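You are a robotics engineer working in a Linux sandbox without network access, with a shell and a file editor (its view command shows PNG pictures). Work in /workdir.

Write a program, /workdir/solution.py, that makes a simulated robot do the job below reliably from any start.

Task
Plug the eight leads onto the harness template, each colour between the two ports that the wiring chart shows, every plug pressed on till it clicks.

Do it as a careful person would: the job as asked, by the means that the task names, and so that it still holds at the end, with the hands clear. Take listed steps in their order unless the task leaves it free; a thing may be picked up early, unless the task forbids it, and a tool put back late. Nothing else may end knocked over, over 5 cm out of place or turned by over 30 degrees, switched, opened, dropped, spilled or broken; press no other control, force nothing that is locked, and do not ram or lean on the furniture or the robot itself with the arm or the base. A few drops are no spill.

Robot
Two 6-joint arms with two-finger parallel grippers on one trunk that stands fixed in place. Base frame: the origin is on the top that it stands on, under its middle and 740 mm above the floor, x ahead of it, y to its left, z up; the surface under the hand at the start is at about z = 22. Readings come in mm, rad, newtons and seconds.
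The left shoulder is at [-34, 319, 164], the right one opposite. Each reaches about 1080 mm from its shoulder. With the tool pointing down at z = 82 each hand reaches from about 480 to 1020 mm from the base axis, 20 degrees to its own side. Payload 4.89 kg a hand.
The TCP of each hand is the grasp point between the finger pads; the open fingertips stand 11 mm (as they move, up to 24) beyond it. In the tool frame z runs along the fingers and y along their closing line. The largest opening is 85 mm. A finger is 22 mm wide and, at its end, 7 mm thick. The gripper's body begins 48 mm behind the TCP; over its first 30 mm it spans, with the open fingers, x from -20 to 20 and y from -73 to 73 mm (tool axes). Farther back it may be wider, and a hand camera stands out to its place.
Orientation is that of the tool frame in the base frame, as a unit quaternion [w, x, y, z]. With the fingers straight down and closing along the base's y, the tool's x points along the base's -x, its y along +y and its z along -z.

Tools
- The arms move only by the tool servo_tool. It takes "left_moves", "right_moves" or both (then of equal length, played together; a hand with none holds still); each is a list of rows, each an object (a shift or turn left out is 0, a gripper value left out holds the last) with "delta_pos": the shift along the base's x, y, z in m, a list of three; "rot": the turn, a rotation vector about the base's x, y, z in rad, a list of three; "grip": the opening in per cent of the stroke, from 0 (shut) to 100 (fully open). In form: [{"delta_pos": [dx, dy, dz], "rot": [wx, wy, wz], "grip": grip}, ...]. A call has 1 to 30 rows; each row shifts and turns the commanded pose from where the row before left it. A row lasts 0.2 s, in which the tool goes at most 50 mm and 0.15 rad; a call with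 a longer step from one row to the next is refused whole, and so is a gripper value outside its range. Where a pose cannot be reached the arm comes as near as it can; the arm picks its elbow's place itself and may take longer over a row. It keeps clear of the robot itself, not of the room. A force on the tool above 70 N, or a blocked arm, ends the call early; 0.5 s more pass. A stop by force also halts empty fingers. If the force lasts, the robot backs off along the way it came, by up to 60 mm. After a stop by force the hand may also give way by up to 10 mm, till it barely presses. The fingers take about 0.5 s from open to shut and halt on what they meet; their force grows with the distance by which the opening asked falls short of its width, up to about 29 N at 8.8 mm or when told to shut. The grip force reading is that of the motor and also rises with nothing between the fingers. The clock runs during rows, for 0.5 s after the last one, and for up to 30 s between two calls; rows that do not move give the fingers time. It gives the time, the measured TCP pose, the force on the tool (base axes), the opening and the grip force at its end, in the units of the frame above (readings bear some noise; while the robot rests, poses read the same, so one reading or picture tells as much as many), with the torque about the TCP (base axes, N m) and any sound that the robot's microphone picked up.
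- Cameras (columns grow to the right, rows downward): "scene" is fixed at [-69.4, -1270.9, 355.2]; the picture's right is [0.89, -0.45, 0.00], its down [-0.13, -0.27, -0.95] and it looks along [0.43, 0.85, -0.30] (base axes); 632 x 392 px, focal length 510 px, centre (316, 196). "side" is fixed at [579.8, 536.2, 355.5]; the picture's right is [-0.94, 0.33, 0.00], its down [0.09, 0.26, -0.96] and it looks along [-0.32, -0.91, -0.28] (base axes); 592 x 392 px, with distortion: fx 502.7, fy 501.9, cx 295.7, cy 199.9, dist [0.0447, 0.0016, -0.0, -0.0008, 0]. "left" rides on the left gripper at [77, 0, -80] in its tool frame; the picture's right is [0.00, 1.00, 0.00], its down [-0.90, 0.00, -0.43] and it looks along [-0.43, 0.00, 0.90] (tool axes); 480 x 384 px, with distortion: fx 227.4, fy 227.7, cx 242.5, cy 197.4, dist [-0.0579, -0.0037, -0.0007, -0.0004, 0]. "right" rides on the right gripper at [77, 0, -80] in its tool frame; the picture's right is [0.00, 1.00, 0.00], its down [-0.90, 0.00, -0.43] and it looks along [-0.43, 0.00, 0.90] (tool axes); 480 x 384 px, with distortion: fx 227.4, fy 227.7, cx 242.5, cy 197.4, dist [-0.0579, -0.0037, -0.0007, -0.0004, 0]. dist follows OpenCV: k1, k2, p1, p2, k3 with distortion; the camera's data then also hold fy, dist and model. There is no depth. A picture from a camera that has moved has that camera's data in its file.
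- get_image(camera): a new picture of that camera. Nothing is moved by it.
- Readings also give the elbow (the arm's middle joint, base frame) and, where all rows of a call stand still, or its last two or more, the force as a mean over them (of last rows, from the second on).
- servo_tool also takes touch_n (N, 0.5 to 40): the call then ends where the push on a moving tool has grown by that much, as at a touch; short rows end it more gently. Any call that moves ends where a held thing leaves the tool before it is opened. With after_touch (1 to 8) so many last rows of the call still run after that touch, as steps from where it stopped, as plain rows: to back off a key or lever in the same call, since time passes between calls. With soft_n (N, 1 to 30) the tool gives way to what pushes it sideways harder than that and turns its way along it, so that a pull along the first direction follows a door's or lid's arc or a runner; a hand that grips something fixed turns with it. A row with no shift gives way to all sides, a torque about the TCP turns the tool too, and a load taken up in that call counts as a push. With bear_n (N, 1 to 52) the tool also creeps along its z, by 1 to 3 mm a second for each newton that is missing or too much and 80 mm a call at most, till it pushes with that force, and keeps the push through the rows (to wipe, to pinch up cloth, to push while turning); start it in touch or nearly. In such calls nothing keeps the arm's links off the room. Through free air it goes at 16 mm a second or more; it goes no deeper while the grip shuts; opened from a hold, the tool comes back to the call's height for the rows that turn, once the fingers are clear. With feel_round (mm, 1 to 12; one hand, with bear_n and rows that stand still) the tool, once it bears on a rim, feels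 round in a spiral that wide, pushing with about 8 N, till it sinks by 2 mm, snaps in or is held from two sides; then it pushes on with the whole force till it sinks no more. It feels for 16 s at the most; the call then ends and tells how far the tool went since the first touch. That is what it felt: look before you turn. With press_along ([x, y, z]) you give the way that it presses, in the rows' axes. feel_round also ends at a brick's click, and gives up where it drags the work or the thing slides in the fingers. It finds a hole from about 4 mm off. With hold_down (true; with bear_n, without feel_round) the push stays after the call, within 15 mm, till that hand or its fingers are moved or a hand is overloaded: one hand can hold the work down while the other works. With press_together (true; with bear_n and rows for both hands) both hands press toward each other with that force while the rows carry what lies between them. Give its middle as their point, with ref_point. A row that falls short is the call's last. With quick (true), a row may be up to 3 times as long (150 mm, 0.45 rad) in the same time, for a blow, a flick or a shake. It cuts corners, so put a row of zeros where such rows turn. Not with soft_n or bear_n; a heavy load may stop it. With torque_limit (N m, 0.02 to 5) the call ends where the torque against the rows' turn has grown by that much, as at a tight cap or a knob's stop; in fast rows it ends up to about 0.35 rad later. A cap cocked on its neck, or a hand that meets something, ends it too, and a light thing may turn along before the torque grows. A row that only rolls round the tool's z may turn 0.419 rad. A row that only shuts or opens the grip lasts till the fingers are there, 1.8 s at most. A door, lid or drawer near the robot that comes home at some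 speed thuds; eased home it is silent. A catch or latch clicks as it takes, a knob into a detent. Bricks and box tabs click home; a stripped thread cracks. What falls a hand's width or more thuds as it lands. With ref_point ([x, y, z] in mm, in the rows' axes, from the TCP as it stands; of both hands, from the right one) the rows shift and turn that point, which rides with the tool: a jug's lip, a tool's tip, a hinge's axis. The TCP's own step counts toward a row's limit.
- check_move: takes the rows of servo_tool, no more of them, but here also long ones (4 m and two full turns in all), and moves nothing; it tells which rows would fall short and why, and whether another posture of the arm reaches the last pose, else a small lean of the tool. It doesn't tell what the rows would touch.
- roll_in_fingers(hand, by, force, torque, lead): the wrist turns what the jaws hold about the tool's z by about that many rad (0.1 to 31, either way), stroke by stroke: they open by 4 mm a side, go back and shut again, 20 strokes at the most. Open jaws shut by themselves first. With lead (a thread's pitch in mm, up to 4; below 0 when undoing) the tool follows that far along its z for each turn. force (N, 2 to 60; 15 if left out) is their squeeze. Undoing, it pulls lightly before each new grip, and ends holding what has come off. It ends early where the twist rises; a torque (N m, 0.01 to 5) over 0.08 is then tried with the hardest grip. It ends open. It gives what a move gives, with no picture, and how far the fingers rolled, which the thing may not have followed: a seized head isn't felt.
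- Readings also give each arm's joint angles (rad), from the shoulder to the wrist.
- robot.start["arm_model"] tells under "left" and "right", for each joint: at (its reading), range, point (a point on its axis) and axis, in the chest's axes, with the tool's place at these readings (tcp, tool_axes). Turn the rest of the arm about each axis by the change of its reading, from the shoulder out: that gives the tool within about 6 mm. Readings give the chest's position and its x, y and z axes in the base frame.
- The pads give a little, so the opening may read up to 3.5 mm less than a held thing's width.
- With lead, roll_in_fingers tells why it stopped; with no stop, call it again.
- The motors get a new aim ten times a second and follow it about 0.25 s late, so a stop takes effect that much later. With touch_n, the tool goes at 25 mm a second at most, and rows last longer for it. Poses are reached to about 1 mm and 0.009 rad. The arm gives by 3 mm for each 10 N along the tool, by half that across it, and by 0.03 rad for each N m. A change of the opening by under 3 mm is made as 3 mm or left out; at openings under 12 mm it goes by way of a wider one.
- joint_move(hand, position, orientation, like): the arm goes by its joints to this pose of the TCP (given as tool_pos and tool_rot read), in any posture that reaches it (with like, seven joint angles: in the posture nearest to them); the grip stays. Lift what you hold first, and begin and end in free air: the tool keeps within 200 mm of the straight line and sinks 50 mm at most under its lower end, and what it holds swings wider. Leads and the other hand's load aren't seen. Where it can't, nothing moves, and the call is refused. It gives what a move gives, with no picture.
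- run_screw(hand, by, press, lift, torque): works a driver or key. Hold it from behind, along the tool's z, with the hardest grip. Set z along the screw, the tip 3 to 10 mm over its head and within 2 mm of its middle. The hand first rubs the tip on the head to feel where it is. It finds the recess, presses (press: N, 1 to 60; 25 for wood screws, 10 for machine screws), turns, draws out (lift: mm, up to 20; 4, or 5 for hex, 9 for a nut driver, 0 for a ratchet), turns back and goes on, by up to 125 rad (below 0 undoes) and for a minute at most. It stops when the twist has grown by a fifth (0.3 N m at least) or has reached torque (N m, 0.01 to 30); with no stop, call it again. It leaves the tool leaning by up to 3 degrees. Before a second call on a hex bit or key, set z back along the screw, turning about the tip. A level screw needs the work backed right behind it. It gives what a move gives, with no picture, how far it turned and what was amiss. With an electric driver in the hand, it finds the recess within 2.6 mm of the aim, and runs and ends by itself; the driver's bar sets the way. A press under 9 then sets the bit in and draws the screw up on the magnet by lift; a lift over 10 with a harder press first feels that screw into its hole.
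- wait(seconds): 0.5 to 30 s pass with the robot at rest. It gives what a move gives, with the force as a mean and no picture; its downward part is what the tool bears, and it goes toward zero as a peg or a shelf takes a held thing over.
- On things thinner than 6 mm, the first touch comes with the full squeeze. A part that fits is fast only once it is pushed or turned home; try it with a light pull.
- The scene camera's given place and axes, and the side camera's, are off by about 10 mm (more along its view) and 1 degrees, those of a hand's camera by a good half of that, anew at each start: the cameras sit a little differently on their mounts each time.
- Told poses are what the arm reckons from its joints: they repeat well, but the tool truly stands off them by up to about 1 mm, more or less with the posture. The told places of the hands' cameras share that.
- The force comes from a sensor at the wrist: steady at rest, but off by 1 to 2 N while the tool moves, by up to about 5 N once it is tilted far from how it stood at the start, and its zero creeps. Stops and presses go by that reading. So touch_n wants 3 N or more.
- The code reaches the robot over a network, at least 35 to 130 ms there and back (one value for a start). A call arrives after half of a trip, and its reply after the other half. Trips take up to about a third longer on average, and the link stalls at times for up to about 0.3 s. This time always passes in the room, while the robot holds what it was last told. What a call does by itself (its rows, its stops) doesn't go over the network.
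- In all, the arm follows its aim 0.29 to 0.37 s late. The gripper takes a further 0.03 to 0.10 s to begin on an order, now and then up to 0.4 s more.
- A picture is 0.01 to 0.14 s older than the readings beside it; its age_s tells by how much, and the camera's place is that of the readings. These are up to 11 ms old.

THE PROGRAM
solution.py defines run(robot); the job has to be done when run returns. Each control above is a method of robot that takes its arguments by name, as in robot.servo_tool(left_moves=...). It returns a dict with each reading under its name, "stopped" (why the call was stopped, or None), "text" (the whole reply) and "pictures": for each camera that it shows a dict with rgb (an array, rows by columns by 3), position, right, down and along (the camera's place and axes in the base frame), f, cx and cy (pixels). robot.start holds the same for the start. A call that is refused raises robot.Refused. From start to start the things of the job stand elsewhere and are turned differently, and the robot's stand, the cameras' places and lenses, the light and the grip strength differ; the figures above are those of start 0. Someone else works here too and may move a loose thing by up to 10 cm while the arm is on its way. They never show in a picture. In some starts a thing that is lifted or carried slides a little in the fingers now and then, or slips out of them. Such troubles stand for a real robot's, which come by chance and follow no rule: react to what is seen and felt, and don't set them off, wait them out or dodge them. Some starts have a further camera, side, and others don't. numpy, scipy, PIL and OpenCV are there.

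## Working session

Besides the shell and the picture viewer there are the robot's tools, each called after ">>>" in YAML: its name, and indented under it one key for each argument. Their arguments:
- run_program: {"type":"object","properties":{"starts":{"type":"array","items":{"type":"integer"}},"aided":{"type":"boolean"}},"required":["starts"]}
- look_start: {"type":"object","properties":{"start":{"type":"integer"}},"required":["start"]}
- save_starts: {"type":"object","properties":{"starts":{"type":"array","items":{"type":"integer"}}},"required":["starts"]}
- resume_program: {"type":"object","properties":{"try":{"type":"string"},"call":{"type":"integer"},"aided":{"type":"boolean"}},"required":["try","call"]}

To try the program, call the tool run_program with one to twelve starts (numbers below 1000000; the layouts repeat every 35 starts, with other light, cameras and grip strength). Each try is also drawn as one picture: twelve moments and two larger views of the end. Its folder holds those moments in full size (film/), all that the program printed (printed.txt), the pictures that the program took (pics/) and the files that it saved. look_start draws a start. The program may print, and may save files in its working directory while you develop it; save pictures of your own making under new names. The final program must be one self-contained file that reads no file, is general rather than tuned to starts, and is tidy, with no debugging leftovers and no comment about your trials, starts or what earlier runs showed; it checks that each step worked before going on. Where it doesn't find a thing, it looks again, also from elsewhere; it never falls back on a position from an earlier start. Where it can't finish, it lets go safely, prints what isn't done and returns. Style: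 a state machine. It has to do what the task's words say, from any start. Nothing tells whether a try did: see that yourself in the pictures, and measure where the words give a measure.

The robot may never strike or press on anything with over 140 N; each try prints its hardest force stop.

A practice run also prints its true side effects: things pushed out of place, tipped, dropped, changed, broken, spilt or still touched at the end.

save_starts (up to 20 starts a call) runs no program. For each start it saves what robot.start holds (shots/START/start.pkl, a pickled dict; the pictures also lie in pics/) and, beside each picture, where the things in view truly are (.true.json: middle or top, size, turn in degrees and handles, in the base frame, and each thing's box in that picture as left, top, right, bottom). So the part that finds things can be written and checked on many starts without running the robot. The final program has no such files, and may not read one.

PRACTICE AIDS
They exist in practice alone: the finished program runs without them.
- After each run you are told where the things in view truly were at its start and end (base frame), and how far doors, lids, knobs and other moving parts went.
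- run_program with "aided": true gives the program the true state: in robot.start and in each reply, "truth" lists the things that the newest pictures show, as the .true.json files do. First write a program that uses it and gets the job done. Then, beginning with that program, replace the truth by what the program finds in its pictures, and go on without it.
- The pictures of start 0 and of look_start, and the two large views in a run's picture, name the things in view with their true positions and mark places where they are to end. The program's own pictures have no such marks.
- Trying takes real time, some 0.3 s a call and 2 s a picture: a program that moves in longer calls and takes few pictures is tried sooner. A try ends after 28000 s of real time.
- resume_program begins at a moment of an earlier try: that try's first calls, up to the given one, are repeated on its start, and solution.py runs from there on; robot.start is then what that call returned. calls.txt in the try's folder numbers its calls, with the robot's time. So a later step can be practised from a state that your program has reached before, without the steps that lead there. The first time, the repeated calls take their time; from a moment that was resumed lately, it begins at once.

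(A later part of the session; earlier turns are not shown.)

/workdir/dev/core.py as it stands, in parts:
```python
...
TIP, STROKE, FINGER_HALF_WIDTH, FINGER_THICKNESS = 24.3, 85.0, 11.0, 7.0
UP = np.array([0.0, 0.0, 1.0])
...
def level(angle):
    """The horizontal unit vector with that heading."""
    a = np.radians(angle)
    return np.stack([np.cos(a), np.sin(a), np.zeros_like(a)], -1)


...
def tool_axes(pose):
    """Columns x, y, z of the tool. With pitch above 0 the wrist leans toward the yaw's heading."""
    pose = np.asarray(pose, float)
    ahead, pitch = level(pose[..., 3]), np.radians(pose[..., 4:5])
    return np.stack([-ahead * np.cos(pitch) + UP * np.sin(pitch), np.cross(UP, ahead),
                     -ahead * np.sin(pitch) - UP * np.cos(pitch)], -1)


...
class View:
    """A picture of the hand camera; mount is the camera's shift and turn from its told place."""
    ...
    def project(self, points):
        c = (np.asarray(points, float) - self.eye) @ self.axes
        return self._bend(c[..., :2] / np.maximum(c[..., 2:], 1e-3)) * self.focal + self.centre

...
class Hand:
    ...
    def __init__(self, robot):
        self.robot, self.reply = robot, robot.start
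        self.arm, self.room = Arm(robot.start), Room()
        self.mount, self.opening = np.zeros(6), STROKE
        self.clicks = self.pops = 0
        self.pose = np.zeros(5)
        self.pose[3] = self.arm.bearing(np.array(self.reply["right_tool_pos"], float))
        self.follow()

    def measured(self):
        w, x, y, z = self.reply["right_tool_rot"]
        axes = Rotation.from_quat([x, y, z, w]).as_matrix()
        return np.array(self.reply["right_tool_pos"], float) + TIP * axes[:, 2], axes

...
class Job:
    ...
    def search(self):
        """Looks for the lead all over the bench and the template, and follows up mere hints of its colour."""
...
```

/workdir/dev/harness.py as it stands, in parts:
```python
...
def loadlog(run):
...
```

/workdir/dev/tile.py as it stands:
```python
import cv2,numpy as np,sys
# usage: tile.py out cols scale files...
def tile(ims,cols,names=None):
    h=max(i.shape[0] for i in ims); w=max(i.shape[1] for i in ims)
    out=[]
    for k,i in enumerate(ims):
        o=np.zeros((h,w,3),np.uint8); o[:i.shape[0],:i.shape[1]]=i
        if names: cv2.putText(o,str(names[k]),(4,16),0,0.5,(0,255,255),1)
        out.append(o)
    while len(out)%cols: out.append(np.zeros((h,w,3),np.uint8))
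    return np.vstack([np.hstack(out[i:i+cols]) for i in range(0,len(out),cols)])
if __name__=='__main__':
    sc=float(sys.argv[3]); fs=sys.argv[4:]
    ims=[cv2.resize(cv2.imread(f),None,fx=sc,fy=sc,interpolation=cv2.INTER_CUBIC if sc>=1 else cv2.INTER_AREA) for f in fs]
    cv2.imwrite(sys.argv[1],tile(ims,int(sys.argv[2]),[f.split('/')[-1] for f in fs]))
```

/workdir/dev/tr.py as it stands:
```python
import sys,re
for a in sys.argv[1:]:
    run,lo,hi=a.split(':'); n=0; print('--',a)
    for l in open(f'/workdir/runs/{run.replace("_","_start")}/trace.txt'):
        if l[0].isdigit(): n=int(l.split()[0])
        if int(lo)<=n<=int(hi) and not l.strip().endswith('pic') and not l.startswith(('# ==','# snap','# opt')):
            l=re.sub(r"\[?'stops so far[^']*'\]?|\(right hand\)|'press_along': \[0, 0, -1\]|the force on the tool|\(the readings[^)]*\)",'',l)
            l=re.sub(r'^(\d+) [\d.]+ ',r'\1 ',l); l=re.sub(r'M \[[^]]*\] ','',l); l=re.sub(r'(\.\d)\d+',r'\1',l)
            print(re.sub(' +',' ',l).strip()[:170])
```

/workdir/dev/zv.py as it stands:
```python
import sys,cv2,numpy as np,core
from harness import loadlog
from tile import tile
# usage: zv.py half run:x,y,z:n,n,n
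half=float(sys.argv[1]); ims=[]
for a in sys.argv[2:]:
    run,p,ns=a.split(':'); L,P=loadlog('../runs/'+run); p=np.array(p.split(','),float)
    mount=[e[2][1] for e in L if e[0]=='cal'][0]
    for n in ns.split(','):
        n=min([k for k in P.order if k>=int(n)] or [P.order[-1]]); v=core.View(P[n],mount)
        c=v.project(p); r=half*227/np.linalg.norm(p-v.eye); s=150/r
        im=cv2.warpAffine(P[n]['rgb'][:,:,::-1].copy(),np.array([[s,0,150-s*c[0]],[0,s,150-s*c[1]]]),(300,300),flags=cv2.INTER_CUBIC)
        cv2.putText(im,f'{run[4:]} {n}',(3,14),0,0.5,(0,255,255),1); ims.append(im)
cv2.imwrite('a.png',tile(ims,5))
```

View /workdir/dev/a.png

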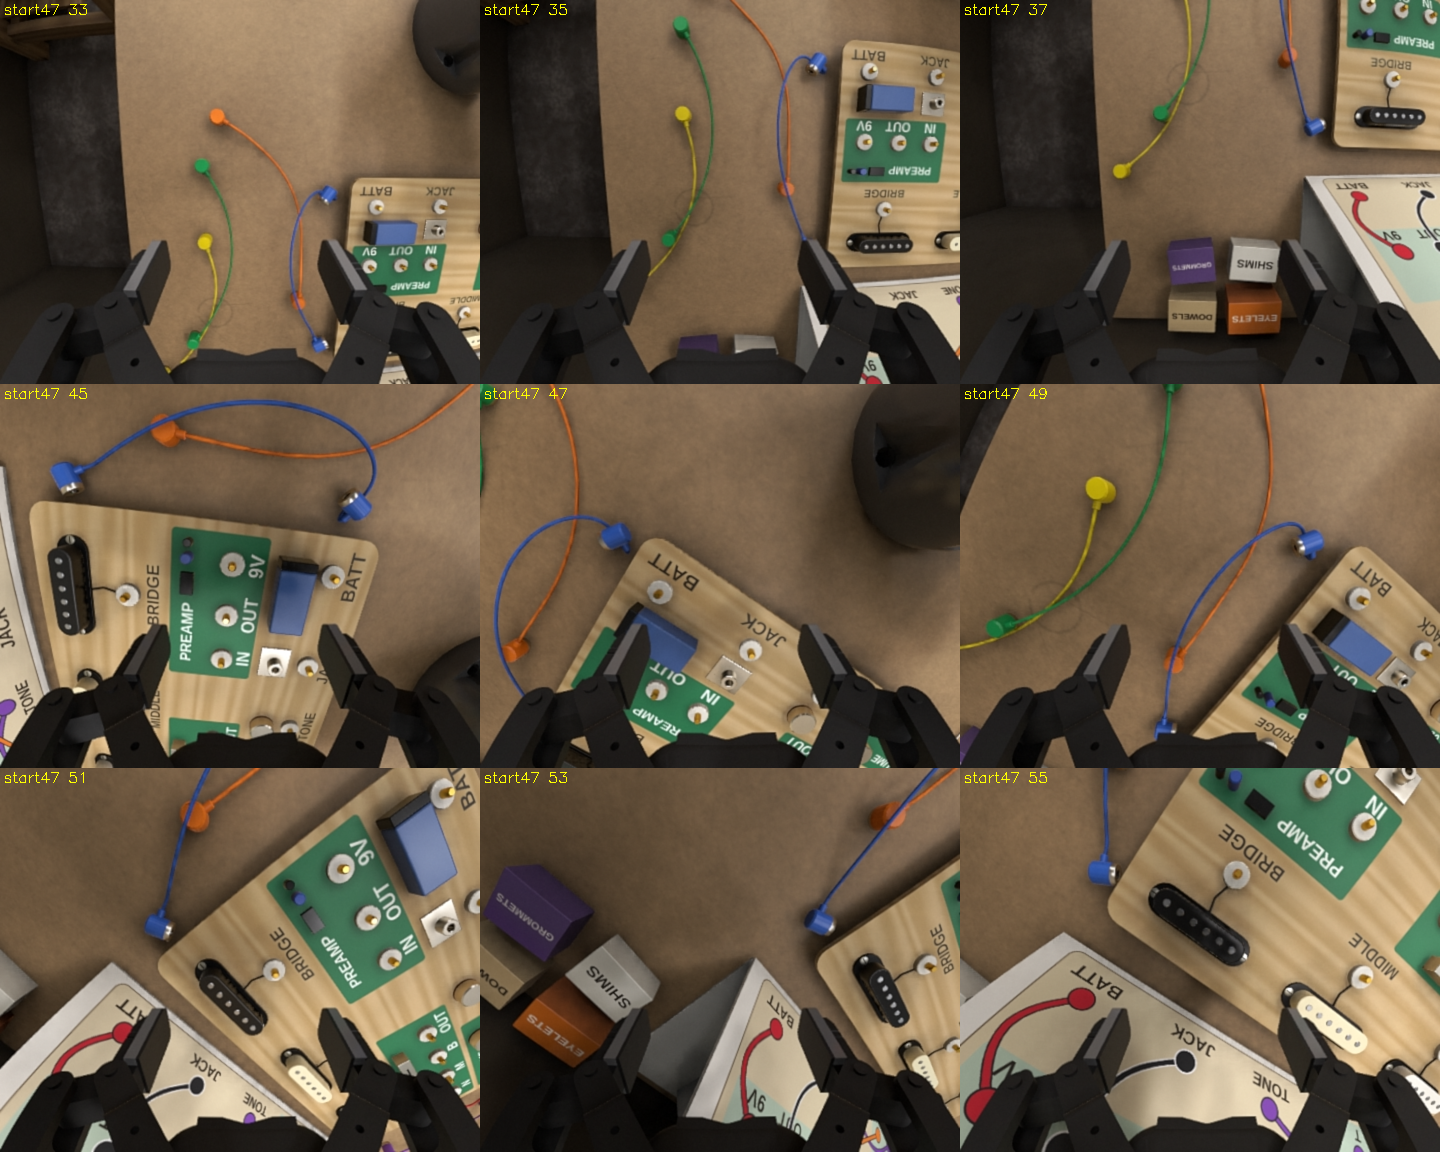

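```bash
cd /workdir/dev; grep -h -B2 thud ../runs/015_start7/trace.txt ../runs/017_start46/trace.txt | cut -c1-200; python - <<'E'
from harness import loadlog
import numpy as np,glob
for r in sorted(glob.glob('../runs/017_*')):
    L,P=loadlog(r); last={}; out=[]
    plans=[(e[1],e[2][0]) for e in L if e[0]=='plan']
    for n in P.order:
        e=[x for x in L if x[0]=='pic' and x[1]==n][0]
        for t in e[3] or []:
            if n==P.order[0] and r.endswith('35'): print(t)
        break
E
```

```text
133 pic
# snap trouble 133
134 230.8 1  [249.6, -405.0, 273.2] F [-0.3, 0.57, 0.34] M [-0.06, -0.05, -0.01] op 25.6 0.0  ['heard: thud']
--
545 pic
# snap trouble 545
546 990.5 1  [379.6, -231.5, 213.7] F [-1.13, -0.22, -0.02] M [0.06, -0.06, -0.02] op 25.6 0.0  ['heard: thud']
--
# == BRING orange
819 1450.3 4 {'touch_n': 7} [399.1, -632.5, 179.8] F [0.3, 1.6, 0.1] M [-0.23, 0.06, 0.02] op 16.1 30.4  
820 1451.9 5 {'touch_n': 7} [391.9, -621.6, 199.6] F [-0.4, 1.3, 0.6] M [-0.19, -0.08, -0.01] op 0.0 23.0 stopped in row 4 (right hand): the held thing left the tool ['heard: thud']
{'name': 'white lead', 'centre': [261.0, -114.0, 6.0], 'corners': [[314.0, -168.0, 13.0], [311.0, -150.0, 11.0], [184.0, -96.0, 13.0], [184.0, -96.0, 13.0]], 'top_z': 13.0}
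{'name': 'white plug', 'centre': [176.0, -98.0, 10.0], 'size': [22.0, 16.0, 20.0], 'yaw': 16.0, 'tilt': 0, 'foot_top_z': [0.0, 20.0]}
{'name': 'white plug', 'centre': [315.0, -177.0, 10.0], 'size': [22.0, 16.0, 20.0], 'yaw': 96.0, 'tilt': 0, 'foot_top_z': [0.0, 20.0]}
{'name': 'yellow lead', 'centre': [265.0, -769.0, 5.0], 'corners': [[332.0, -797.0, 8.0], [353.0, -779.0, 8.0], [203.0, -751.0, 6.0], [175.0, -774.0, 13.0]], 'top_z': 13.0}
{'name': 'yellow plug', 'centre': [168.0, -780.0, 10.0], 'size': [22.0, 16.0, 20.0], 'yaw': 44.0, 'tilt': 0, 'foot_top_z': [0.0, 20.0]}
{'name': 'yellow plug', 'centre': [362.0, -776.0, 8.0], 'size': [22.0, 16.0, 20.0], 'yaw': -143.0, 'tilt': 90, 'foot_top_z': [0.0, 16.0]}
{'name': 'blue lead', 'centre': [317.0, -614.0, 5.0], 'corners': [[184.0, -646.0, 13.0], [442.0, -632.0, 3.0], [442.0, -632.0, 3.0], [184.0, -646.0, 13.0]], 'top_z': 13.0}
{'name': 'blue plug', 'centre': [177.0, -652.0, 10.0], 'size': [22.0, 16.0, 20.0], 'yaw': 41.0, 'tilt': 0, 'foot_top_z': [0.0, 20.0]}
{'name': 'blue plug', 'centre': [426.0, -640.0, 7.0], 'size': [22.0, 16.0, 20.0], 'yaw': 32.0, 'tilt': 91, 'foot_top_z': [-4.0, 18.0]}
{'name': 'green lead', 'centre': [288.0, -701.0, 5.0], 'corners': [[183.0, -747.0, 13.0], [402.0, -701.0, 13.0], [402.0, -701.0, 13.0], [183.0, -747.0, 13.0]], 'top_z': 13.0}
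{'name': 'green plug', 'centre': [177.0, -754.0, 10.0], 'size': [22.0, 16.0, 20.0], 'yaw': 48.0, 'tilt': 0, 'foot_top_z': [0.0, 20.0]}
{'name': 'green plug', 'centre': [410.0, -705.0, 10.0], 'size': [22.0, 16.0, 20.0], 'yaw': 156.0, 'tilt': 0, 'foot_top_z': [0.0, 20.0]}
{'name': 'purple lead', 'centre': [337.0, 58.0, 6.0], 'corners': [[406.0, 18.0, 13.0], [392.0, 50.0, 6.0], [274.0, 64.0, 8.0], [255.0, 45.0, 13.0]], 'top_z': 13.0}
{'name': 'purple plug', 'centre': [250.0, 38.0, 10.0], 'size': [22.0, 16.0, 20.0], 'yaw': 53.0, 'tilt': 0, 'foot_top_z': [0.0, 20.0]}
{'name': 'purple plug', 'centre': [409.0, 9.0, 10.0], 'size': [22.0, 16.0, 20.0], 'yaw': 107.0, 'tilt': 0, 'foot_top_z': [0.0, 20.0]}
{'name': 'orange lead', 'centre': [453.0, -646.0, 5.0], 'corners': [[555.0, -711.0, 13.0], [555.0, -711.0, 13.0], [334.0, -626.0, 13.0], [334.0, -626.0, 13.0]], 'top_z': 13.0}
```

```bash
cd /workdir/dev; cat > mv.py <<'E'
import sys,glob,numpy as np
from harness import loadlog
# plugs that moved before their lead was first handled
for r in sorted(glob.glob(f'../runs/{sys.argv[1]}_*')):
    L,P=loadlog(r); first={}; seen={}; out=[]
    for e in L:
        if e[0]=='plan': first.setdefault(e[2][0],e[1])
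    for e in L:
        if e[0]!='pic': continue
        for t in e[3] or []:
            c=t['name'].split()[0]
            if not t['name'].endswith(' plug') or e[1]>first.get(c,9999)+5: continue
            s=seen.setdefault(c,[]); p=np.array(t['centre'])
            if all(np.linalg.norm(p-q)>12 for q,_ in s):
                if len(s)>=2: out.append(f'{c}@{e[1]}(first {first.get(c)}):{np.round(p).astype(int).tolist()} d{min(np.linalg.norm(p-q) for q,_ in s):.0f}')
                s.append((p,e[1]))
    print(r[-7:],out[:8])
E
python mv.py 017 | cut -c1-600
```

```text
start35 []
start37 []
start38 []
start40 []
start42 ['white@559(first 633):[147, -100, 10] d20', 'white@559(first 633):[290, -166, 10] d18']
start46 ['blue@821(first 957):[418, -615, 10] d13']
start47 ['blue@59(first 55):[285, -599, 19] d24', 'yellow@68(first None):[668, -829, -730] d752', 'yellow@68(first None):[641, -1038, -733] d211', 'green@68(first None):[522, -946, -733] d766', 'green@68(first None):[443, -938, -730] d79', 'purple@174(first 702):[301, -120, 10] d17', 'purple@457(first 702):[289, -137, 10] d21']
start49 []
start51 []
start52 []
start53 []
start54 []
```

```bash
cd /workdir/dev; cat > fs.py <<'E'
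import sys,glob,re
rows=[]
for r in sorted(glob.glob(f'../runs/{sys.argv[1]}_*')):
    ls=open(r+'/trace.txt').read().split('\n'); cur=None; plan=''
    for i,l in enumerate(ls):
        if l.startswith('# plan'): m=re.search(r'plan (\w+).*beta (\S+) stub (\S+) cost (\S+)',l); plan='%s b%s s%s c%s'%m.groups()
        if l.startswith('# == PLUG_IN'): cur=[r[-2:],plan]
        elif cur is not None:
            if l.startswith('# felt'):
                p=ls[i-1]; m=re.search(r'went ([^\']*)',p); cur.append('@'+p.split()[0]+' '+re.sub(' +',' ',l[2:]))
            elif l.startswith('# top'): cur.append(l[2:])
            elif l.startswith('# pressed'): cur.append('F%s'%re.findall(r'[-\d.]+',l)[2])
            elif l.startswith('# seated'): cur.append('OK'); rows.append(cur); cur=None
            elif l.startswith('# !!'): cur.append(l[2:60]); rows.append(cur); cur=None
import numpy as np
good=[]
for c in rows:
    f=[x for x in c if 'felt' in x]
    v=np.array(re.findall(r'[-\d.]+',f[0].split('felt')[1])[:4],float) if f else None
    if c[-1]=='OK' and len(f)==1 and np.hypot(*v[:2])<2.3: good.append(list(v)+[float(([x for x in c if x.startswith('top')] or ['top nan'])[0].split()[1]),float(([x for x in c if x[0]=='F'] or ['Fnan'])[0][1:])])
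    else: print(*c)
g=np.array(good); print(len(g),'plain'); print(np.nanpercentile(g,[0,5,25,50,75,95,100],axis=0).round(1))
E
python fs.py 017; grep -h "feel_round" ../runs/017_start35/trace.txt | head -2 | cut -c1-500
```

```text
35 orange b-0.0 s-0.0 c0.2 @175 felt [-3.2 0.5 0.7] 1 OK
35 red b-35.0 s78.44 c10.53 @566 felt [ 1.1 -0.4 7.5] 0 @570 felt [ 0.6 -0.3 7.2] 0 !! PLUG_IN red the plug does not find its pin
35 yellow b-0.0 s-180.0 c0.1 @757 felt [-2.1 -1.4 0.8] 0 top 3.06 F11.5 OK
37 red b15.0 s-0.0 c0.46 @60 felt [ 3.5 0.6 -0.2] 1 OK
37 red b-15.0 s20.0 c1.07 @84 felt [-0.7 2.2 0.2] 1 OK
37 black b0.0 s0.0 c0.2 @122 felt [ 2.3 2.1 -1.1] 1 OK
37 black b-15.0 s18.63 c0.88 @147 felt [-1.3 2.2 -0.1] 1 OK
37 blue b0.0 s-0.0 c-0.1 @276 felt [ 3.1 -1.7 -0.4] 1 OK
37 blue b0.0 s-180.0 c-0.0 @321 felt [-1.2 2.2 -0. ] 1 OK
37 orange b15.0 s-20.0 c1.17 @348 felt [-1.2 2.2 2.7] 0 top 3.89 F19.3 OK
37 purple b-15.0 s19.66 c0.94 @468 felt [-2.8 0.5 -0.1] 1 OK
37 green b0.0 s-0.0 c-0.0 @497 felt [ 1.7 -1.9 1. ] 1 OK
37 yellow b0.0 s-0.0 c0.1 @549 felt [ 2.1 -1.7 -1. ] 1 OK
37 yellow b-15.0 s-180.0 c0.33 @712 felt [2.5 1.8 1. ] 0 top 2.39 F14.9 OK
38 white b-15.0 s180.0 c0.33 @248 felt [3.1 0.3 4.2] 0 top 4.38 F22.6 OK
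40 red b0.0 s-0.0 c0.1 @91 felt [1.9 1.6 1.7] 1 OK
40 white b-0.0 s0.0 c0.1 @115 felt [ 2.9 -1.5 2.8] 1 OK
40 green b0.0 s0.0 c-0.0 @649 felt [ 2.2 -1.5 4.9] 0 top 4.75 F11.1 OK
40 orange b15.0 s0.0 c0.33 @879 felt [-2. -1.3 3.1] 0 top 4.35 F14.4 OK
42 red b-15.0 s24.23 c2.99 @617 felt [ 3.3 1. -1.8] 1 OK
46 white b-15.0 s-180.0 c0.33 @153 felt [2.7 0. 4. ] 0 top 3.45 F17. OK
46 purple b50.0 s-91.46 c7.84 @441 felt [ 4.3 -4.8 8.4] 0 !! PLUG_IN purple the fingers are empty
46 purple b60.0 s104.59 c11.26 @497 felt [-0.2 -1.6 6.4] 0 top None !! PRESS purple the plug did not click
46 purple b60.0 s-104.94 c9.04 @579 felt [ 1.3 -1.4 6. ] 0 top None !! PRESS purple the plug did not click
46 orange b55.0 s-80.71 c12.4 @865 felt [-1.6 -5.1 9.7] 0 !! PLUG_IN orange the fingers are empty
46 orange b55.0 s-103.4 c8.5 @937 felt [ 0.2 -0.8 7.4] 0 @941 felt [ 0.1 -0.9 9.6] 0 !! PLUG_IN orange the plug does not find its pin
47 blue b-15.0 s-180.0 c0.46 @224 felt [-4.4 2.3 -0.5] 0 top None !! PRESS blue the plug did not click
47 blue b55.0 s97.37 c8.5 @351 felt [-0.2 -1.3 7.2] 0 @355 felt [-1.6 -0.2 8.1] 0 !! PLUG_IN blue the plug does not find its pin
47 red b-15.0 s20.0 c1.1 @409 felt [ 2.1 -1.1 2.7] 0 top 3.85 F19.6 OK
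47 orange b-0.0 s-0.0 c0.11 @638 felt [ 0.9 -0.6 3.9] 0 top 4.55 !! PRESS orange stopped in row 1 (right hand): the force o
47 purple b-15.0 s20.0 c1.03 @740 felt [2. 0.7 4.8] 0 @744 felt [-0.2 0.5 3.7] 0 top 5.75 F30.2 OK
49 red b-15.0 s160.0 c0.97 @173 felt [ 1.9 -0.9 2. ] 0 top 4.27 !! PRESS red the arm fell short
49 red b50.0 s15.25 c5.85 @273 felt [-0.6 0.9 8.1] 0 @277 felt [-0.1 1.2 8.6] 0 !! PLUG_IN red the plug does not find its pin
49 red b-15.0 s24.23 c2.72 @310 felt [ 3.3 -0.6 -0.7] 1 OK
49 blue b0.0 s-180.0 c-0.0 @362 felt [-2.2 -0.7 0.5] 1 OK
49 white b-15.0 s180.0 c0.42 @472 felt [-2.3 -0.3 -0.3] 1 OK
51 red b-15.0 s-0.0 c0.53 @93 felt [-0.5 1.3 5.3] 0 top 6.24 !! PRESS red stopped in row 1 (right hand): the force on t
51 white b-15.0 s-180.0 c0.33 @240 felt [-3.3 -1. -0.9] 1 OK
51 blue b0.0 s-155.77 c2.56 @272 felt [ 3.5 -1.6 -0.7] 1 OK
51 blue b0.0 s180.0 c-0.0 @319 felt [-3.4 -1.1 -0.3] 1 OK
51 green b0.0 s-0.0 c-0.0 @342 felt [0.3 1. 3.2] 0 top 0.44 !! PRESS green stopped in row 2 (right hand): the force on
51 yellow b50.0 s84.78 c7.84 @1145 felt [3.3 3.5 7.5] 0 @1149 felt [-1.1 2.7 -3.9] 0 !! PLUG_IN yellow the fingers are empty
51 yellow b-0.0 s-0.0 c-0.1 @1207 felt [-1.5 1.5 5.9] 0 top 7.94 !! PRESS yellow the plug did not click
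51 orange b0.0 s-180.0 c0.1 @1263 felt [ 2.1 1.2 -1.3] 1 OK
52 red b15.0 s0.0 c0.55 @60 felt [-2.3 1.3 -0.4] 1 OK
52 red b-30.0 s20.0 c1.96 @86 felt [-2.1 -1.2 5.5] 0 top 4.95 !! PRESS red the arm fell short
52 red b-15.0 s20.0 c1.1 @164 felt [-0.2 -1.6 5.4] 0 top 5.45 !! PRESS red the arm fell short
52 red b-15.0 s160.0 c1.19 @266 felt [ 3.2 -1.6 4.6] 0 top 5.25 !! PRESS red the arm fell short
52 red b-25.0 s173.67 c1.3 @326 felt [-1. -1.7 6.7] 0 top 7.35 !! PRESS red the plug did not click
52 blue b-0.0 s-180.0 c0.1 @418 felt [-2.5 -1.2 4. ] 0 top 4.35 F17.2 OK
52 white b0.0 s-0.0 c0.1 @504 felt [ 1.2 -0.4 6.2] 0 top None !! PRESS white the plug did not click
52 white b-15.0 s-180.0 c0.43 @641 felt [-3.3 -0.7 4.3] 0 top 4.55 F18.5 OK
52 yellow b-0.0 s0.0 c0.2 @708 felt [3.3 0.9 4.3] 0 top 5.55 F21.3 OK
52 orange b0.0 s-180.0 c0.2 @869 felt [-2.6 -0.9 -0.4] 1 OK
52 green b-0.0 s0.0 c0.1 @923 felt [ 2.9 1. -0.1] 1 OK
53 red b-15.0 s24.23 c2.94 @333 felt [3.1 1.3 3.9] 0 top 4.3 F23.9 OK
54 white b-0.0 s0.0 c0.01 @59 felt [-4.3 -2.2 6.1] 0 top -0.18 F40.7 !! PRESS white the plug did not click
54 red b15.0 s0.0 c0.53 @102 felt [-1.7 2.5 -0.2] 1 OK
54 red b-15.0 s19.97 c0.96 @126 felt [-4.1 0.3 1. ] 0 top 1.22 F1.8 OK
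54 blue b0.0 s-180.0 c-0.0 @204 felt [-4. -0.3 4.4] 0 top 4.62 F20. OK
54 purple b-15.0 s20.0 c1.07 @303 felt [ 2.3 -2. 0.7] 1 OK
54 black b0.0 s0.0 c0.2 @327 felt [-3.9 1.3 2.7] 0 top 3.82 F22.1 OK
54 orange b-0.0 s-0.0 c0.2 @509 felt [-3.2 -1.2 -0.5] 1 OK
54 orange b-15.0 s0.0 c0.43 @537 felt [-3.3 0.2 -0.4] 1 OK
54 yellow b-0.0 s-160.02 c0.75 @662 felt [-2.8 0.9 3.2] 0 top 5.42 F16.5 OK
128 plain
[[-2.1 -2.1 -1.5  0.   2.  11.7]
 [-1.6 -1.4 -0.8  0.   2.8 12.3]
 [-0.7 -0.8  0.   0.   3.8 15.1]
 [ 0.2  0.3  2.   0.   4.3 17.3]
 [ 0.9  0.9  4.2  1.   4.8 20.4]
 [ 1.7  1.6  5.5  1.   5.9 23.1]
 [ 2.2  2.1  7.   1.   6.7 47.2]]
62 133.8 3 {'bear_n': 22.62, 'feel_round': 4, 'press_along': [0, 0, -1]} [351.3, -312.3, 60.0] F [-1.14, -1.24, 7.15] M [0.0, -0.09, 0.02] op 15.9 36.8 stopped in row 3 (right hand): it sank and bears again, or is held from two sides ['the right tool went since the first touch: [-0.5, 0.9, -2.6]']
138 267.3 3 {'bear_n': 21.96, 'feel_round': 4, 'press_along': [0, 0, -1]} [430.0, -506.1, 56.8] F [-0.76, 1.29, 7.1] M [0.0, -0.1, 0.01] op 15.9 36.3 stopped in row 3 (right hand): it sank and bears again, or is held from two sides ['the right tool went since the first touch: [0.4, 0.5, -2.5]']
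```

```bash
cd /workdir/dev; cat > hv.py <<'E'
import sys,cv2,numpy as np,core
from core import *
from harness import loadlog
from tile import tile
# usage: hv.py tag run:n,n  -> held plug with expected outline (snap at or before n)
tag=sys.argv[1]; ims=[]
for a in sys.argv[2:]:
    run,ns=a.split(':'); L,P=loadlog('../runs/'+run.replace('_','_start'))
    mount=[e[2][1] for e in L if e[0]=='cal'][0]
    for n in ns.split(','):
      for t in tag.split(','):
        e=[e for e in L if e[0]=='snap' and e[2][0]==t and e[1]<=int(n)][-1]; g=e[2][3]; p=P[e[2][2]]; v=View(p,mount)
        w,x,y,z=p['state']['right_tool_rot']; ax=Rotation.from_quat([x,y,z,w]).as_matrix(); tip=np.array(p['state']['right_tool_pos'])+TIP*ax[:,2]
        up=tool_axes([0,0,0,0,g.pitch]); A=ax@up.T; m=tip+ax@g.mouth
        c=v.project(m+A@UP*10); s=4.0
        im=cv2.warpAffine(p['rgb'][:,:,::-1].copy(),np.array([[s,0,120-s*c[0]],[0,s,150-s*c[1]]]),(240,300),flags=cv2.INTER_CUBIC)
        for h,r in ((0,7),(4,8),(20,8)):
            q=(v.project(m+(level(np.arange(0,360,15.))*r+UP*h)@A.T)-c)*s+[120,150]
            for k in q: cv2.circle(im,tuple(int(round(u)) for u in k),1,(0,255,255),-1)
        cv2.putText(im,f'{run[4:]} {e[1]} {t[:4]} b{g.pitch:.0f}',(3,14),0,0.5,(0,255,255),1); ims.append(im)
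cv2.imwrite('a.png',tile(ims,6))
E
python hv.py gripped,hover 017_47:224 017_51:342,1207 017_52:504,326 017_54:59,126,204 017_37:60
```

```text
(no output)
```

View /workdir/dev/a.png

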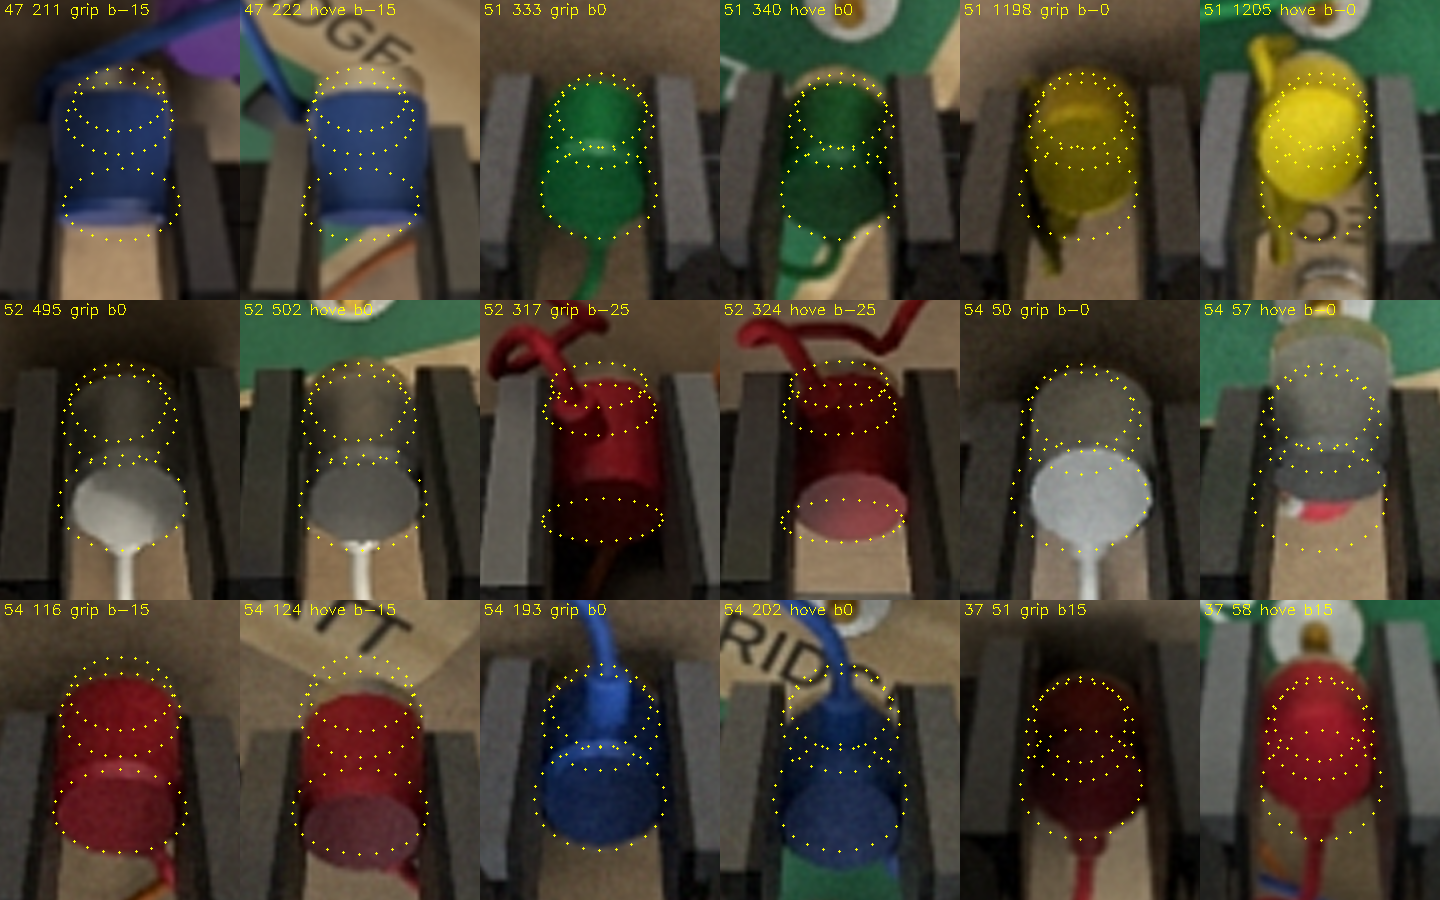

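```bash
cd /workdir/dev; python tr.py 017_51:341:363 017_52:503:509 017_47:638:648 017_52:86:103 017_51:93:109 | cut -c1-150; python zv.py 45 017_start51:350,-352,35:364,369,371 017_start52:350,-228,35:510,515,517
```

```text
-- 017_51:341:363
341 5 {'touch_n': 5} [275.2, -229.6, 68.4] F [0.3, -0.2, 0.4] op 16.0 40.1
342 3 {'bear_n': 23.8, 'feel_round': 4, } [274.8, -228.0, 59.1] F [0.2, -0.4, 6.8] op 16.0 39.7 stopped in row 3 : it sank and bears again, or is held
# felt [0.3 1. 3.2] 0
343 1 [274.8, -228.1, 59.0] F [0.9, 0.2, 0.2] op 25.7 0.0
344 3 [274.8, -228.3, 91.7] F [0.3, 0.2, -1.3] op 25.7 0.1
345 3 [275.4, -230.2, 86.5] F [0.5, -0.3, -0.1] op 0.0 32.3
346 8 {'touch_n': 5} [275.1, -229.9, 71.9] F [0.9, -0.5, 2.8] op 0.0 32.1 stopped in row 8 : TOUCH
# top 0.4
347 1 [275.3, -230.0, 70.5] F [0.0, -0.7, 3.1] op 0.0 32.2
348 1 [275.1, -229.8, 70.3] F [-2.1, -0.8, 9.9] op 0.0 31.6
349 1 [275.7, -229.5, 69.5] F [-1.1, -0.8, 13.3] op 0.0 32.2
350 1 [275.2, -229.5, 68.7] F [1.2, 0.0, 13.4] op 0.0 32.7
351 1 [276.6, -229.4, 67.5] F [-3.4, 1.0, -4.3] op 0.0 32.5
352 1 [274.6, -230.4, 58.9] F [0.6, -0.3, -0.6] op 0.0 31.8
353 1 [274.6, -230.5, 58.3] F [0.0, -0.2, 3.0] op 0.0 32.4
354 1 [274.6, -230.5, 58.3] F [-2.3, -1.3, 9.2] op 0.0 32.2
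355 1 [274.6, -230.5, 58.3] F [-4.0, -1.7, 15.5] op 0.0 31.7
356 1 [274.6, -230.5, 58.3] F [-5.9, -2.4, 21.7] op 0.0 32.0
357 1 [274.6, -230.5, 58.2] F [-7.6, -2.9, 27.6] op 0.0 32.7
358 1 [274.6, -230.5, 58.2] F [-9.1, -3.5, 33.8] op 0.0 32.5
359 1 [274.6, -230.5, 58.2] F [-10.7, -4.1, 40.0] op 0.0 32.4
360 1 [274.6, -230.5, 58.2] F [-11.6, -4.2, 42.9] op 0.0 32.2
361 1 [274.6, -230.5, 58.2] F [-12.2, -4.6, 46.1] op 0.0 32.2
362 3 [274.9, -230.5, 58.2] F [-19.9, -4.2, 43.5] op 0.0 32.1
363 3 [276.9, -229.6, 58.3] F [0.1, 2.0, 1.4] op 0.0 32.6 stopped in row 2 : passed its limit at 99 N
# !! PRESS green stopped in row 2 : passed its limit at 99 N ; the commanded pose is now the me
-- 017_52:503:509
503 5 {'touch_n': 5} [300.6, -230.7, 67.8] F [-0.7, -0.3, -0.6] op 16.0 31.1 ['head pan, tilt: [-0.8, 1.1]']
504 3 {'bear_n': 18.3, 'feel_round': 4, } [300.9, -229.4, 61.6] F [-0.7, 1.3, 6.5] op 16.0 30.8 stopped in row 3 : it sank and bears again, or is held
# felt [ 1.2 -0.4 6.2] 0
505 1 [300.9, -229.4, 61.6] F [-0.4, -0.3, -0.1] op 26.0 0.1 ['head pan, tilt: [-0.8, 1.1]']
506 3 [300.0, -229.8, 93.5] F [-0.5, 0.3, -0.7] op 26.0 0.0 ['head pan, tilt: [-0.8, 1.1]']
507 3 [299.8, -231.2, 86.2] F [-0.0, 0.2, -0.4] op 0.0 24.8 ['head pan, tilt: [-0.8, 1.1]']
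508 8 {'touch_n': 5} [300.1, -230.1, 66.6] F [-0.2, -0.6, -0.2] op 0.0 24.8 ['head pan, tilt: [-0.8, 1.1]']
# top None
509 5 [299.8, -229.6, 104.8] F [-0.5, -0.5, -0.9] op 0.0 25.6 ['head pan, tilt: [-0.8, 1.1]']
# !! PRESS white the plug did not click
-- 017_47:638:648
638 3 {'bear_n': 22.8, 'feel_round': 4, } [358.5, -454.2, 59.8] F [-0.6, 0.3, 7.9] op 16.1 37.7 stopped in row 3 : it sank and bears again, or is held
# felt [ 0.9 -0.6 3.9] 0
639 1 [358.5, -454.2, 59.7] F [0.8, 0.9, 0.4] op 25.7 0.0
640 3 [358.7, -454.4, 91.6] F [0.8, 0.7, -0.2] op 25.7 0.0
641 3 [352.7, -457.0, 86.2] F [1.0, 0.8, 0.1] op 0.0 30.9
642 8 {'touch_n': 5} [352.1, -457.9, 75.5] F [0.6, 0.1, 1.5] op 0.0 30.6 stopped in row 7 : TOUCH
# top 4.5
643 1 [352.4, -458.2, 75.4] F [-0.4, 1.0, 5.4] op 0.0 28.0
644 1 [352.4, -458.7, 75.2] F [-2.6, 1.1, 11.5] op 0.0 27.8
645 1 [352.5, -458.7, 75.1] F [-2.9, -0.3, 16.8] op 0.0 28.0
646 1 [352.5, -458.7, 75.1] F [-3.3, -0.6, 19.9] op 0.0 28.1
647 1 [353.0, -458.9, 74.6] F [-4.4, 0.2, 24.5] op 0.0 28.0
648 1 [352.7, -458.2, 71.1] F [-0.1, 0.7, 3.1] op 0.0 28.0 stopped in row 1 : passed its limit at 70 N ['heard: snap',
# !! PRESS orange stopped in row 1 : passed its limit at 70 N ; the commanded pose is now the me
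-- 017_52:86:103
86 3 {'bear_n': 18.3, 'feel_round': 4, } [228.3, -537.5, 63.2] F [-2.6, 1.0, 7.8] op 16.0 30.8 stopped in row 3 : it sank and bears again, or is held 
# felt [-2.1 -1.2 5.5] 0
87 1 [228.3, -537.5, 63.2] F [-1.1, -0.1, -0.1] op 25.5 0.1 ['head pan, tilt: [-0.8, 1.1]']
88 3 [228.8, -538.1, 95.6] F [-1.2, 0.3, -0.9] op 25.5 0.0 ['head pan, tilt: [-0.8, 1.1]']
89 7 [224.5, -542.8, 85.0] F [0.3, 0.3, -0.0] op 0.0 25.1 ['head pan, tilt: [-0.8, 1.1]']
90 8 {'touch_n': 5} [225.0, -542.9, 75.3] F [0.4, -0.4, 0.8] op 0.0 24.7 stopped in row 7 : TOUCH ['head pan, tilt: [-0.8, 1.1]']
# top 4.9
91 1 [224.8, -542.6, 75.3] F [1.2, -0.8, 5.6] op 0.0 20.9 ['head pan, tilt: [-0.8, 1.1]']
92 1 [225.0, -543.0, 75.2] F [-0.6, 2.4, 11.6] op 0.0 20.8 ['head pan, tilt: [-0.8, 1.1]']
93 1 [225.1, -543.0, 75.2] F [0.0, 2.4, 17.1] op 0.0 21.1 ['head pan, tilt: [-0.8, 1.1]']
94 1 [225.2, -543.3, 74.9] F [0.4, 3.3, 22.2] op 0.0 21.2 ['head pan, tilt: [-0.8, 1.1]']
95 1 [225.3, -543.3, 74.9] F [0.2, 3.2, 22.0] op 0.0 20.7 ['head pan, tilt: [-0.8, 1.1]']
96 1 [225.3, -543.3, 74.9] F [0.1, 3.1, 22.1] op 0.0 21.6 ['head pan, tilt: [-0.8, 1.1]']
97 1 [225.3, -543.3, 74.9] F [0.2, 3.0, 22.2] op 0.0 21.1 ['head pan, tilt: [-0.8, 1.1]']
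98 1 [225.3, -543.3, 74.9] F [0.3, 3.1, 21.9] op 0.0 21.5 ['head pan, tilt: [-0.8, 1.1]']
99 1 [225.3, -543.3, 74.9] F [0.1, 3.1, 21.8] op 0.0 20.9 ['head pan, tilt: [-0.8, 1.1]']
100 1 [225.3, -543.3, 74.8] F [0.1, 3.1, 22.2] op 0.0 21.3 ['head pan, tilt: [-0.8, 1.1]']
101 1 [225.3, -543.3, 74.8] F [0.0, 3.2, 21.8] op 0.0 20.8 ['head pan, tilt: [-0.8, 1.1]']
102 1 [225.3, -543.3, 74.8] F [0.2, 3.1, 22.0] op 0.0 21.3 ['head pan, tilt: [-0.8, 1.1]']
103 1 [225.3, -543.3, 74.8] F [0.0, 3.3, 22.1] op 0.0 20.9 ['head pan, tilt: [-0.8, 1.1]']
# !! PRESS red the arm fell short
-- 017_51:93:109
93 3 {'bear_n': 23.9, 'feel_round': 4, } [351.6, -542.2, 63.7] F [0.6, 0.3, 6.0] op 16.0 39.5 stopped in row 3 : it sank and bears again, or is held f
# felt [-0.5 1.3 5.3] 0
94 1 [351.5, -542.2, 63.6] F [0.5, -0.6, -1.1] op 26.1 0.1
95 3 [351.2, -541.6, 95.8] F [0.3, -0.2, -1.6] op 26.1 0.0
96 5 [349.6, -541.9, 86.3] F [0.3, 0.0, -0.3] op 0.0 32.0
97 8 {'touch_n': 5} [350.0, -542.2, 77.7] F [0.4, 0.4, 0.6] op 0.0 29.5 stopped in row 6 : TOUCH
# top 6.2
98 1 [350.3, -542.2, 77.6] F [0.0, 1.1, 5.6] op 0.0 30.0
99 1 [350.1, -542.1, 77.5] F [0.4, 2.0, 10.8] op 0.0 30.0
100 1 [351.0, -542.2, 76.6] F [-1.0, 2.7, 15.9] op 0.0 30.3
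101 1 [350.9, -542.1, 76.1] F [-1.0, 3.4, 18.8] op 0.0 29.3
102 1 [350.8, -542.2, 76.1] F [-1.5, 4.9, 24.4] op 0.0 29.7
103 1 [351.0, -542.0, 75.7] F [-1.9, 5.3, 27.3] op 0.0 29.6
104 1 [351.1, -542.5, 75.6] F [-2.2, 7.5, 33.7] op 0.0 29.8
105 1 [351.6, -542.0, 75.0] F [-3.0, 8.4, 38.5] op 0.0 30.1
106 1 [351.5, -541.9, 74.8] F [-3.2, 10.5, 40.3] op 0.0 29.5
107 1 [351.6, -541.8, 74.7] F [-4.0, 10.9, 43.1] op 0.0 29.3
108 1 [351.5, -541.2, 74.1] F [-4.3, 13.8, 46.9] op 0.0 30.1
109 3 [350.8, -540.4, 71.8] F [1.0, 0.5, 1.2] op 0.0 31.8 stopped in row 1 : passed its limit at 70 N ['heard: snap',
# !! PRESS red stopped in row 1 : passed its limit at 70 N ; the commanded pose is now the me
```

```bash
cd /workdir/dev; python - <<'E'
import glob,re,numpy as np
for r in sorted(glob.glob('../runs/017_*')):
    ls=open(r+'/trace.txt').read().split('\n'); out=[]; push=[]
    for i,l in enumerate(ls):
        if l.startswith('# felt'):
            b=float(re.search(r"bear_n': ([\d.]+)",ls[i-1]).group(1))
            if b<6: continue
            push.append(b); v=np.array(re.findall(r'[-\d.]+',l[6:]),float)
            if v[3]: out.append('c%.0f'%v[2]); continue
            nx=ls[i+1:i+40]; t=[x for x in nx if x.startswith('# top')]; p=[x for x in nx if x.startswith('# pressed')]
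            F=[float(re.search(r'F \[[^,]*,[^,]*, ([-\d.]+)',x).group(1)) for x in nx[:nx.index(p[0])-1] if ' F [' in x] if p else [0]
            out.append('%.0f/%s/%.0f'%(v[2],t[0].split()[2][:3] if t else '-',max(F)))
    print(r[-2:],'push %.0f'%np.mean(push),*out)
E
```

```text
35 push 22 5/4.4/20 2/4.2/11 c1 c0 4/4.0/25 4/3.6/21 3/4.4/24 c-0 4/4.0/23 c-0 1/3.0/11 c0 4/1.9/12 c-1 3/5.7/25
37 push 26 c-0 c0 c-1 c-0 c0 c-1 c-0 c-0 3/3.8/24 c-1 3/1.9/14 c-0 c1 c-0 c-1 1/2.3/13
38 push 20 c-0 4/4.3/24 c-1 c0 4/4.3/20 3/2.7/13 2/3.5/8 5/5.8/23 4/4.4/26 5/4.1/20 2/2.7/12 c0 4/4.3/26
40 push 20 4/3.9/18 c2 c3 4/4.8/22 4/3.8/18 3/3.6/18 c1 5/4.7/15 c-0 5/4.0/19 3/4.3/19 c-0 6/4.8/20 c0 c1
42 push 22 4/4.5/22 3/4.3/21 c0 5/3.0/18 4/3.9/16 c-2 c0 4/4.5/25 2/3.6/15 c-2 3/3.8/23 c-0 c1 c0
46 push 19 4/3.9/20 4/3.4/20 c0 4/4.0/22 4/4.1/20 5/3.9/24 5/4.4/26 c-1 4/3.7/22 c-0 5/4.0/26 c0 3/4.0/22 c-0
47 push 23 3/4.8/23 -0/Non/0 c-0 3/3.8/22 c0 4/3.8/12 c0 c-1 4/4.5/0 c0 5/5.7/46 4/5.7/46
49 push 23 2/3.4/22 2/4.2/0 c-1 c2 c0 c-0 4/4.1/23 4/4.8/22 c-0 7/6.0/24 c-1 6/5.9/25 c-1 0/2.7/14 c1 6/4.2/24 c0
51 push 24 5/6.2/0 c-1 c-1 c-1 c-0 3/0.4/0 3/3.6/41 6/4.1/24 c-1 2/2.3/15 c-1 c-1 6/7.9/0 c-1 2/3.3/12
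52 push 19 c-0 6/4.9/0 5/5.4/0 5/5.2/0 7/7.3/0 c2 4/4.3/21 5/5.2/25 c0 6/Non/0 4/5.1/19 4/4.5/22 4/5.5/24 5/5.3/18 5/5.1/16 c-0 5/4.4/13 c-0 c-0 5/4.9/21
53 push 18 5/4.0/23 c0 7/5.8/23 5/4.8/25 5/4.9/25 4/4.3/23 c1 4/4.3/26 4/4.9/16 3/4.3/20 4/4.4/21 c-0 c-1 c0 c1 5/5.0/18
54 push 20 6/-0./47 c-0 1/1.2/2 c0 4/4.6/24 c-0 c1 3/3.8/22 c-0 c-1 c-0 c-0 c-0 3/5.4/23 c-0 c1 c0
```

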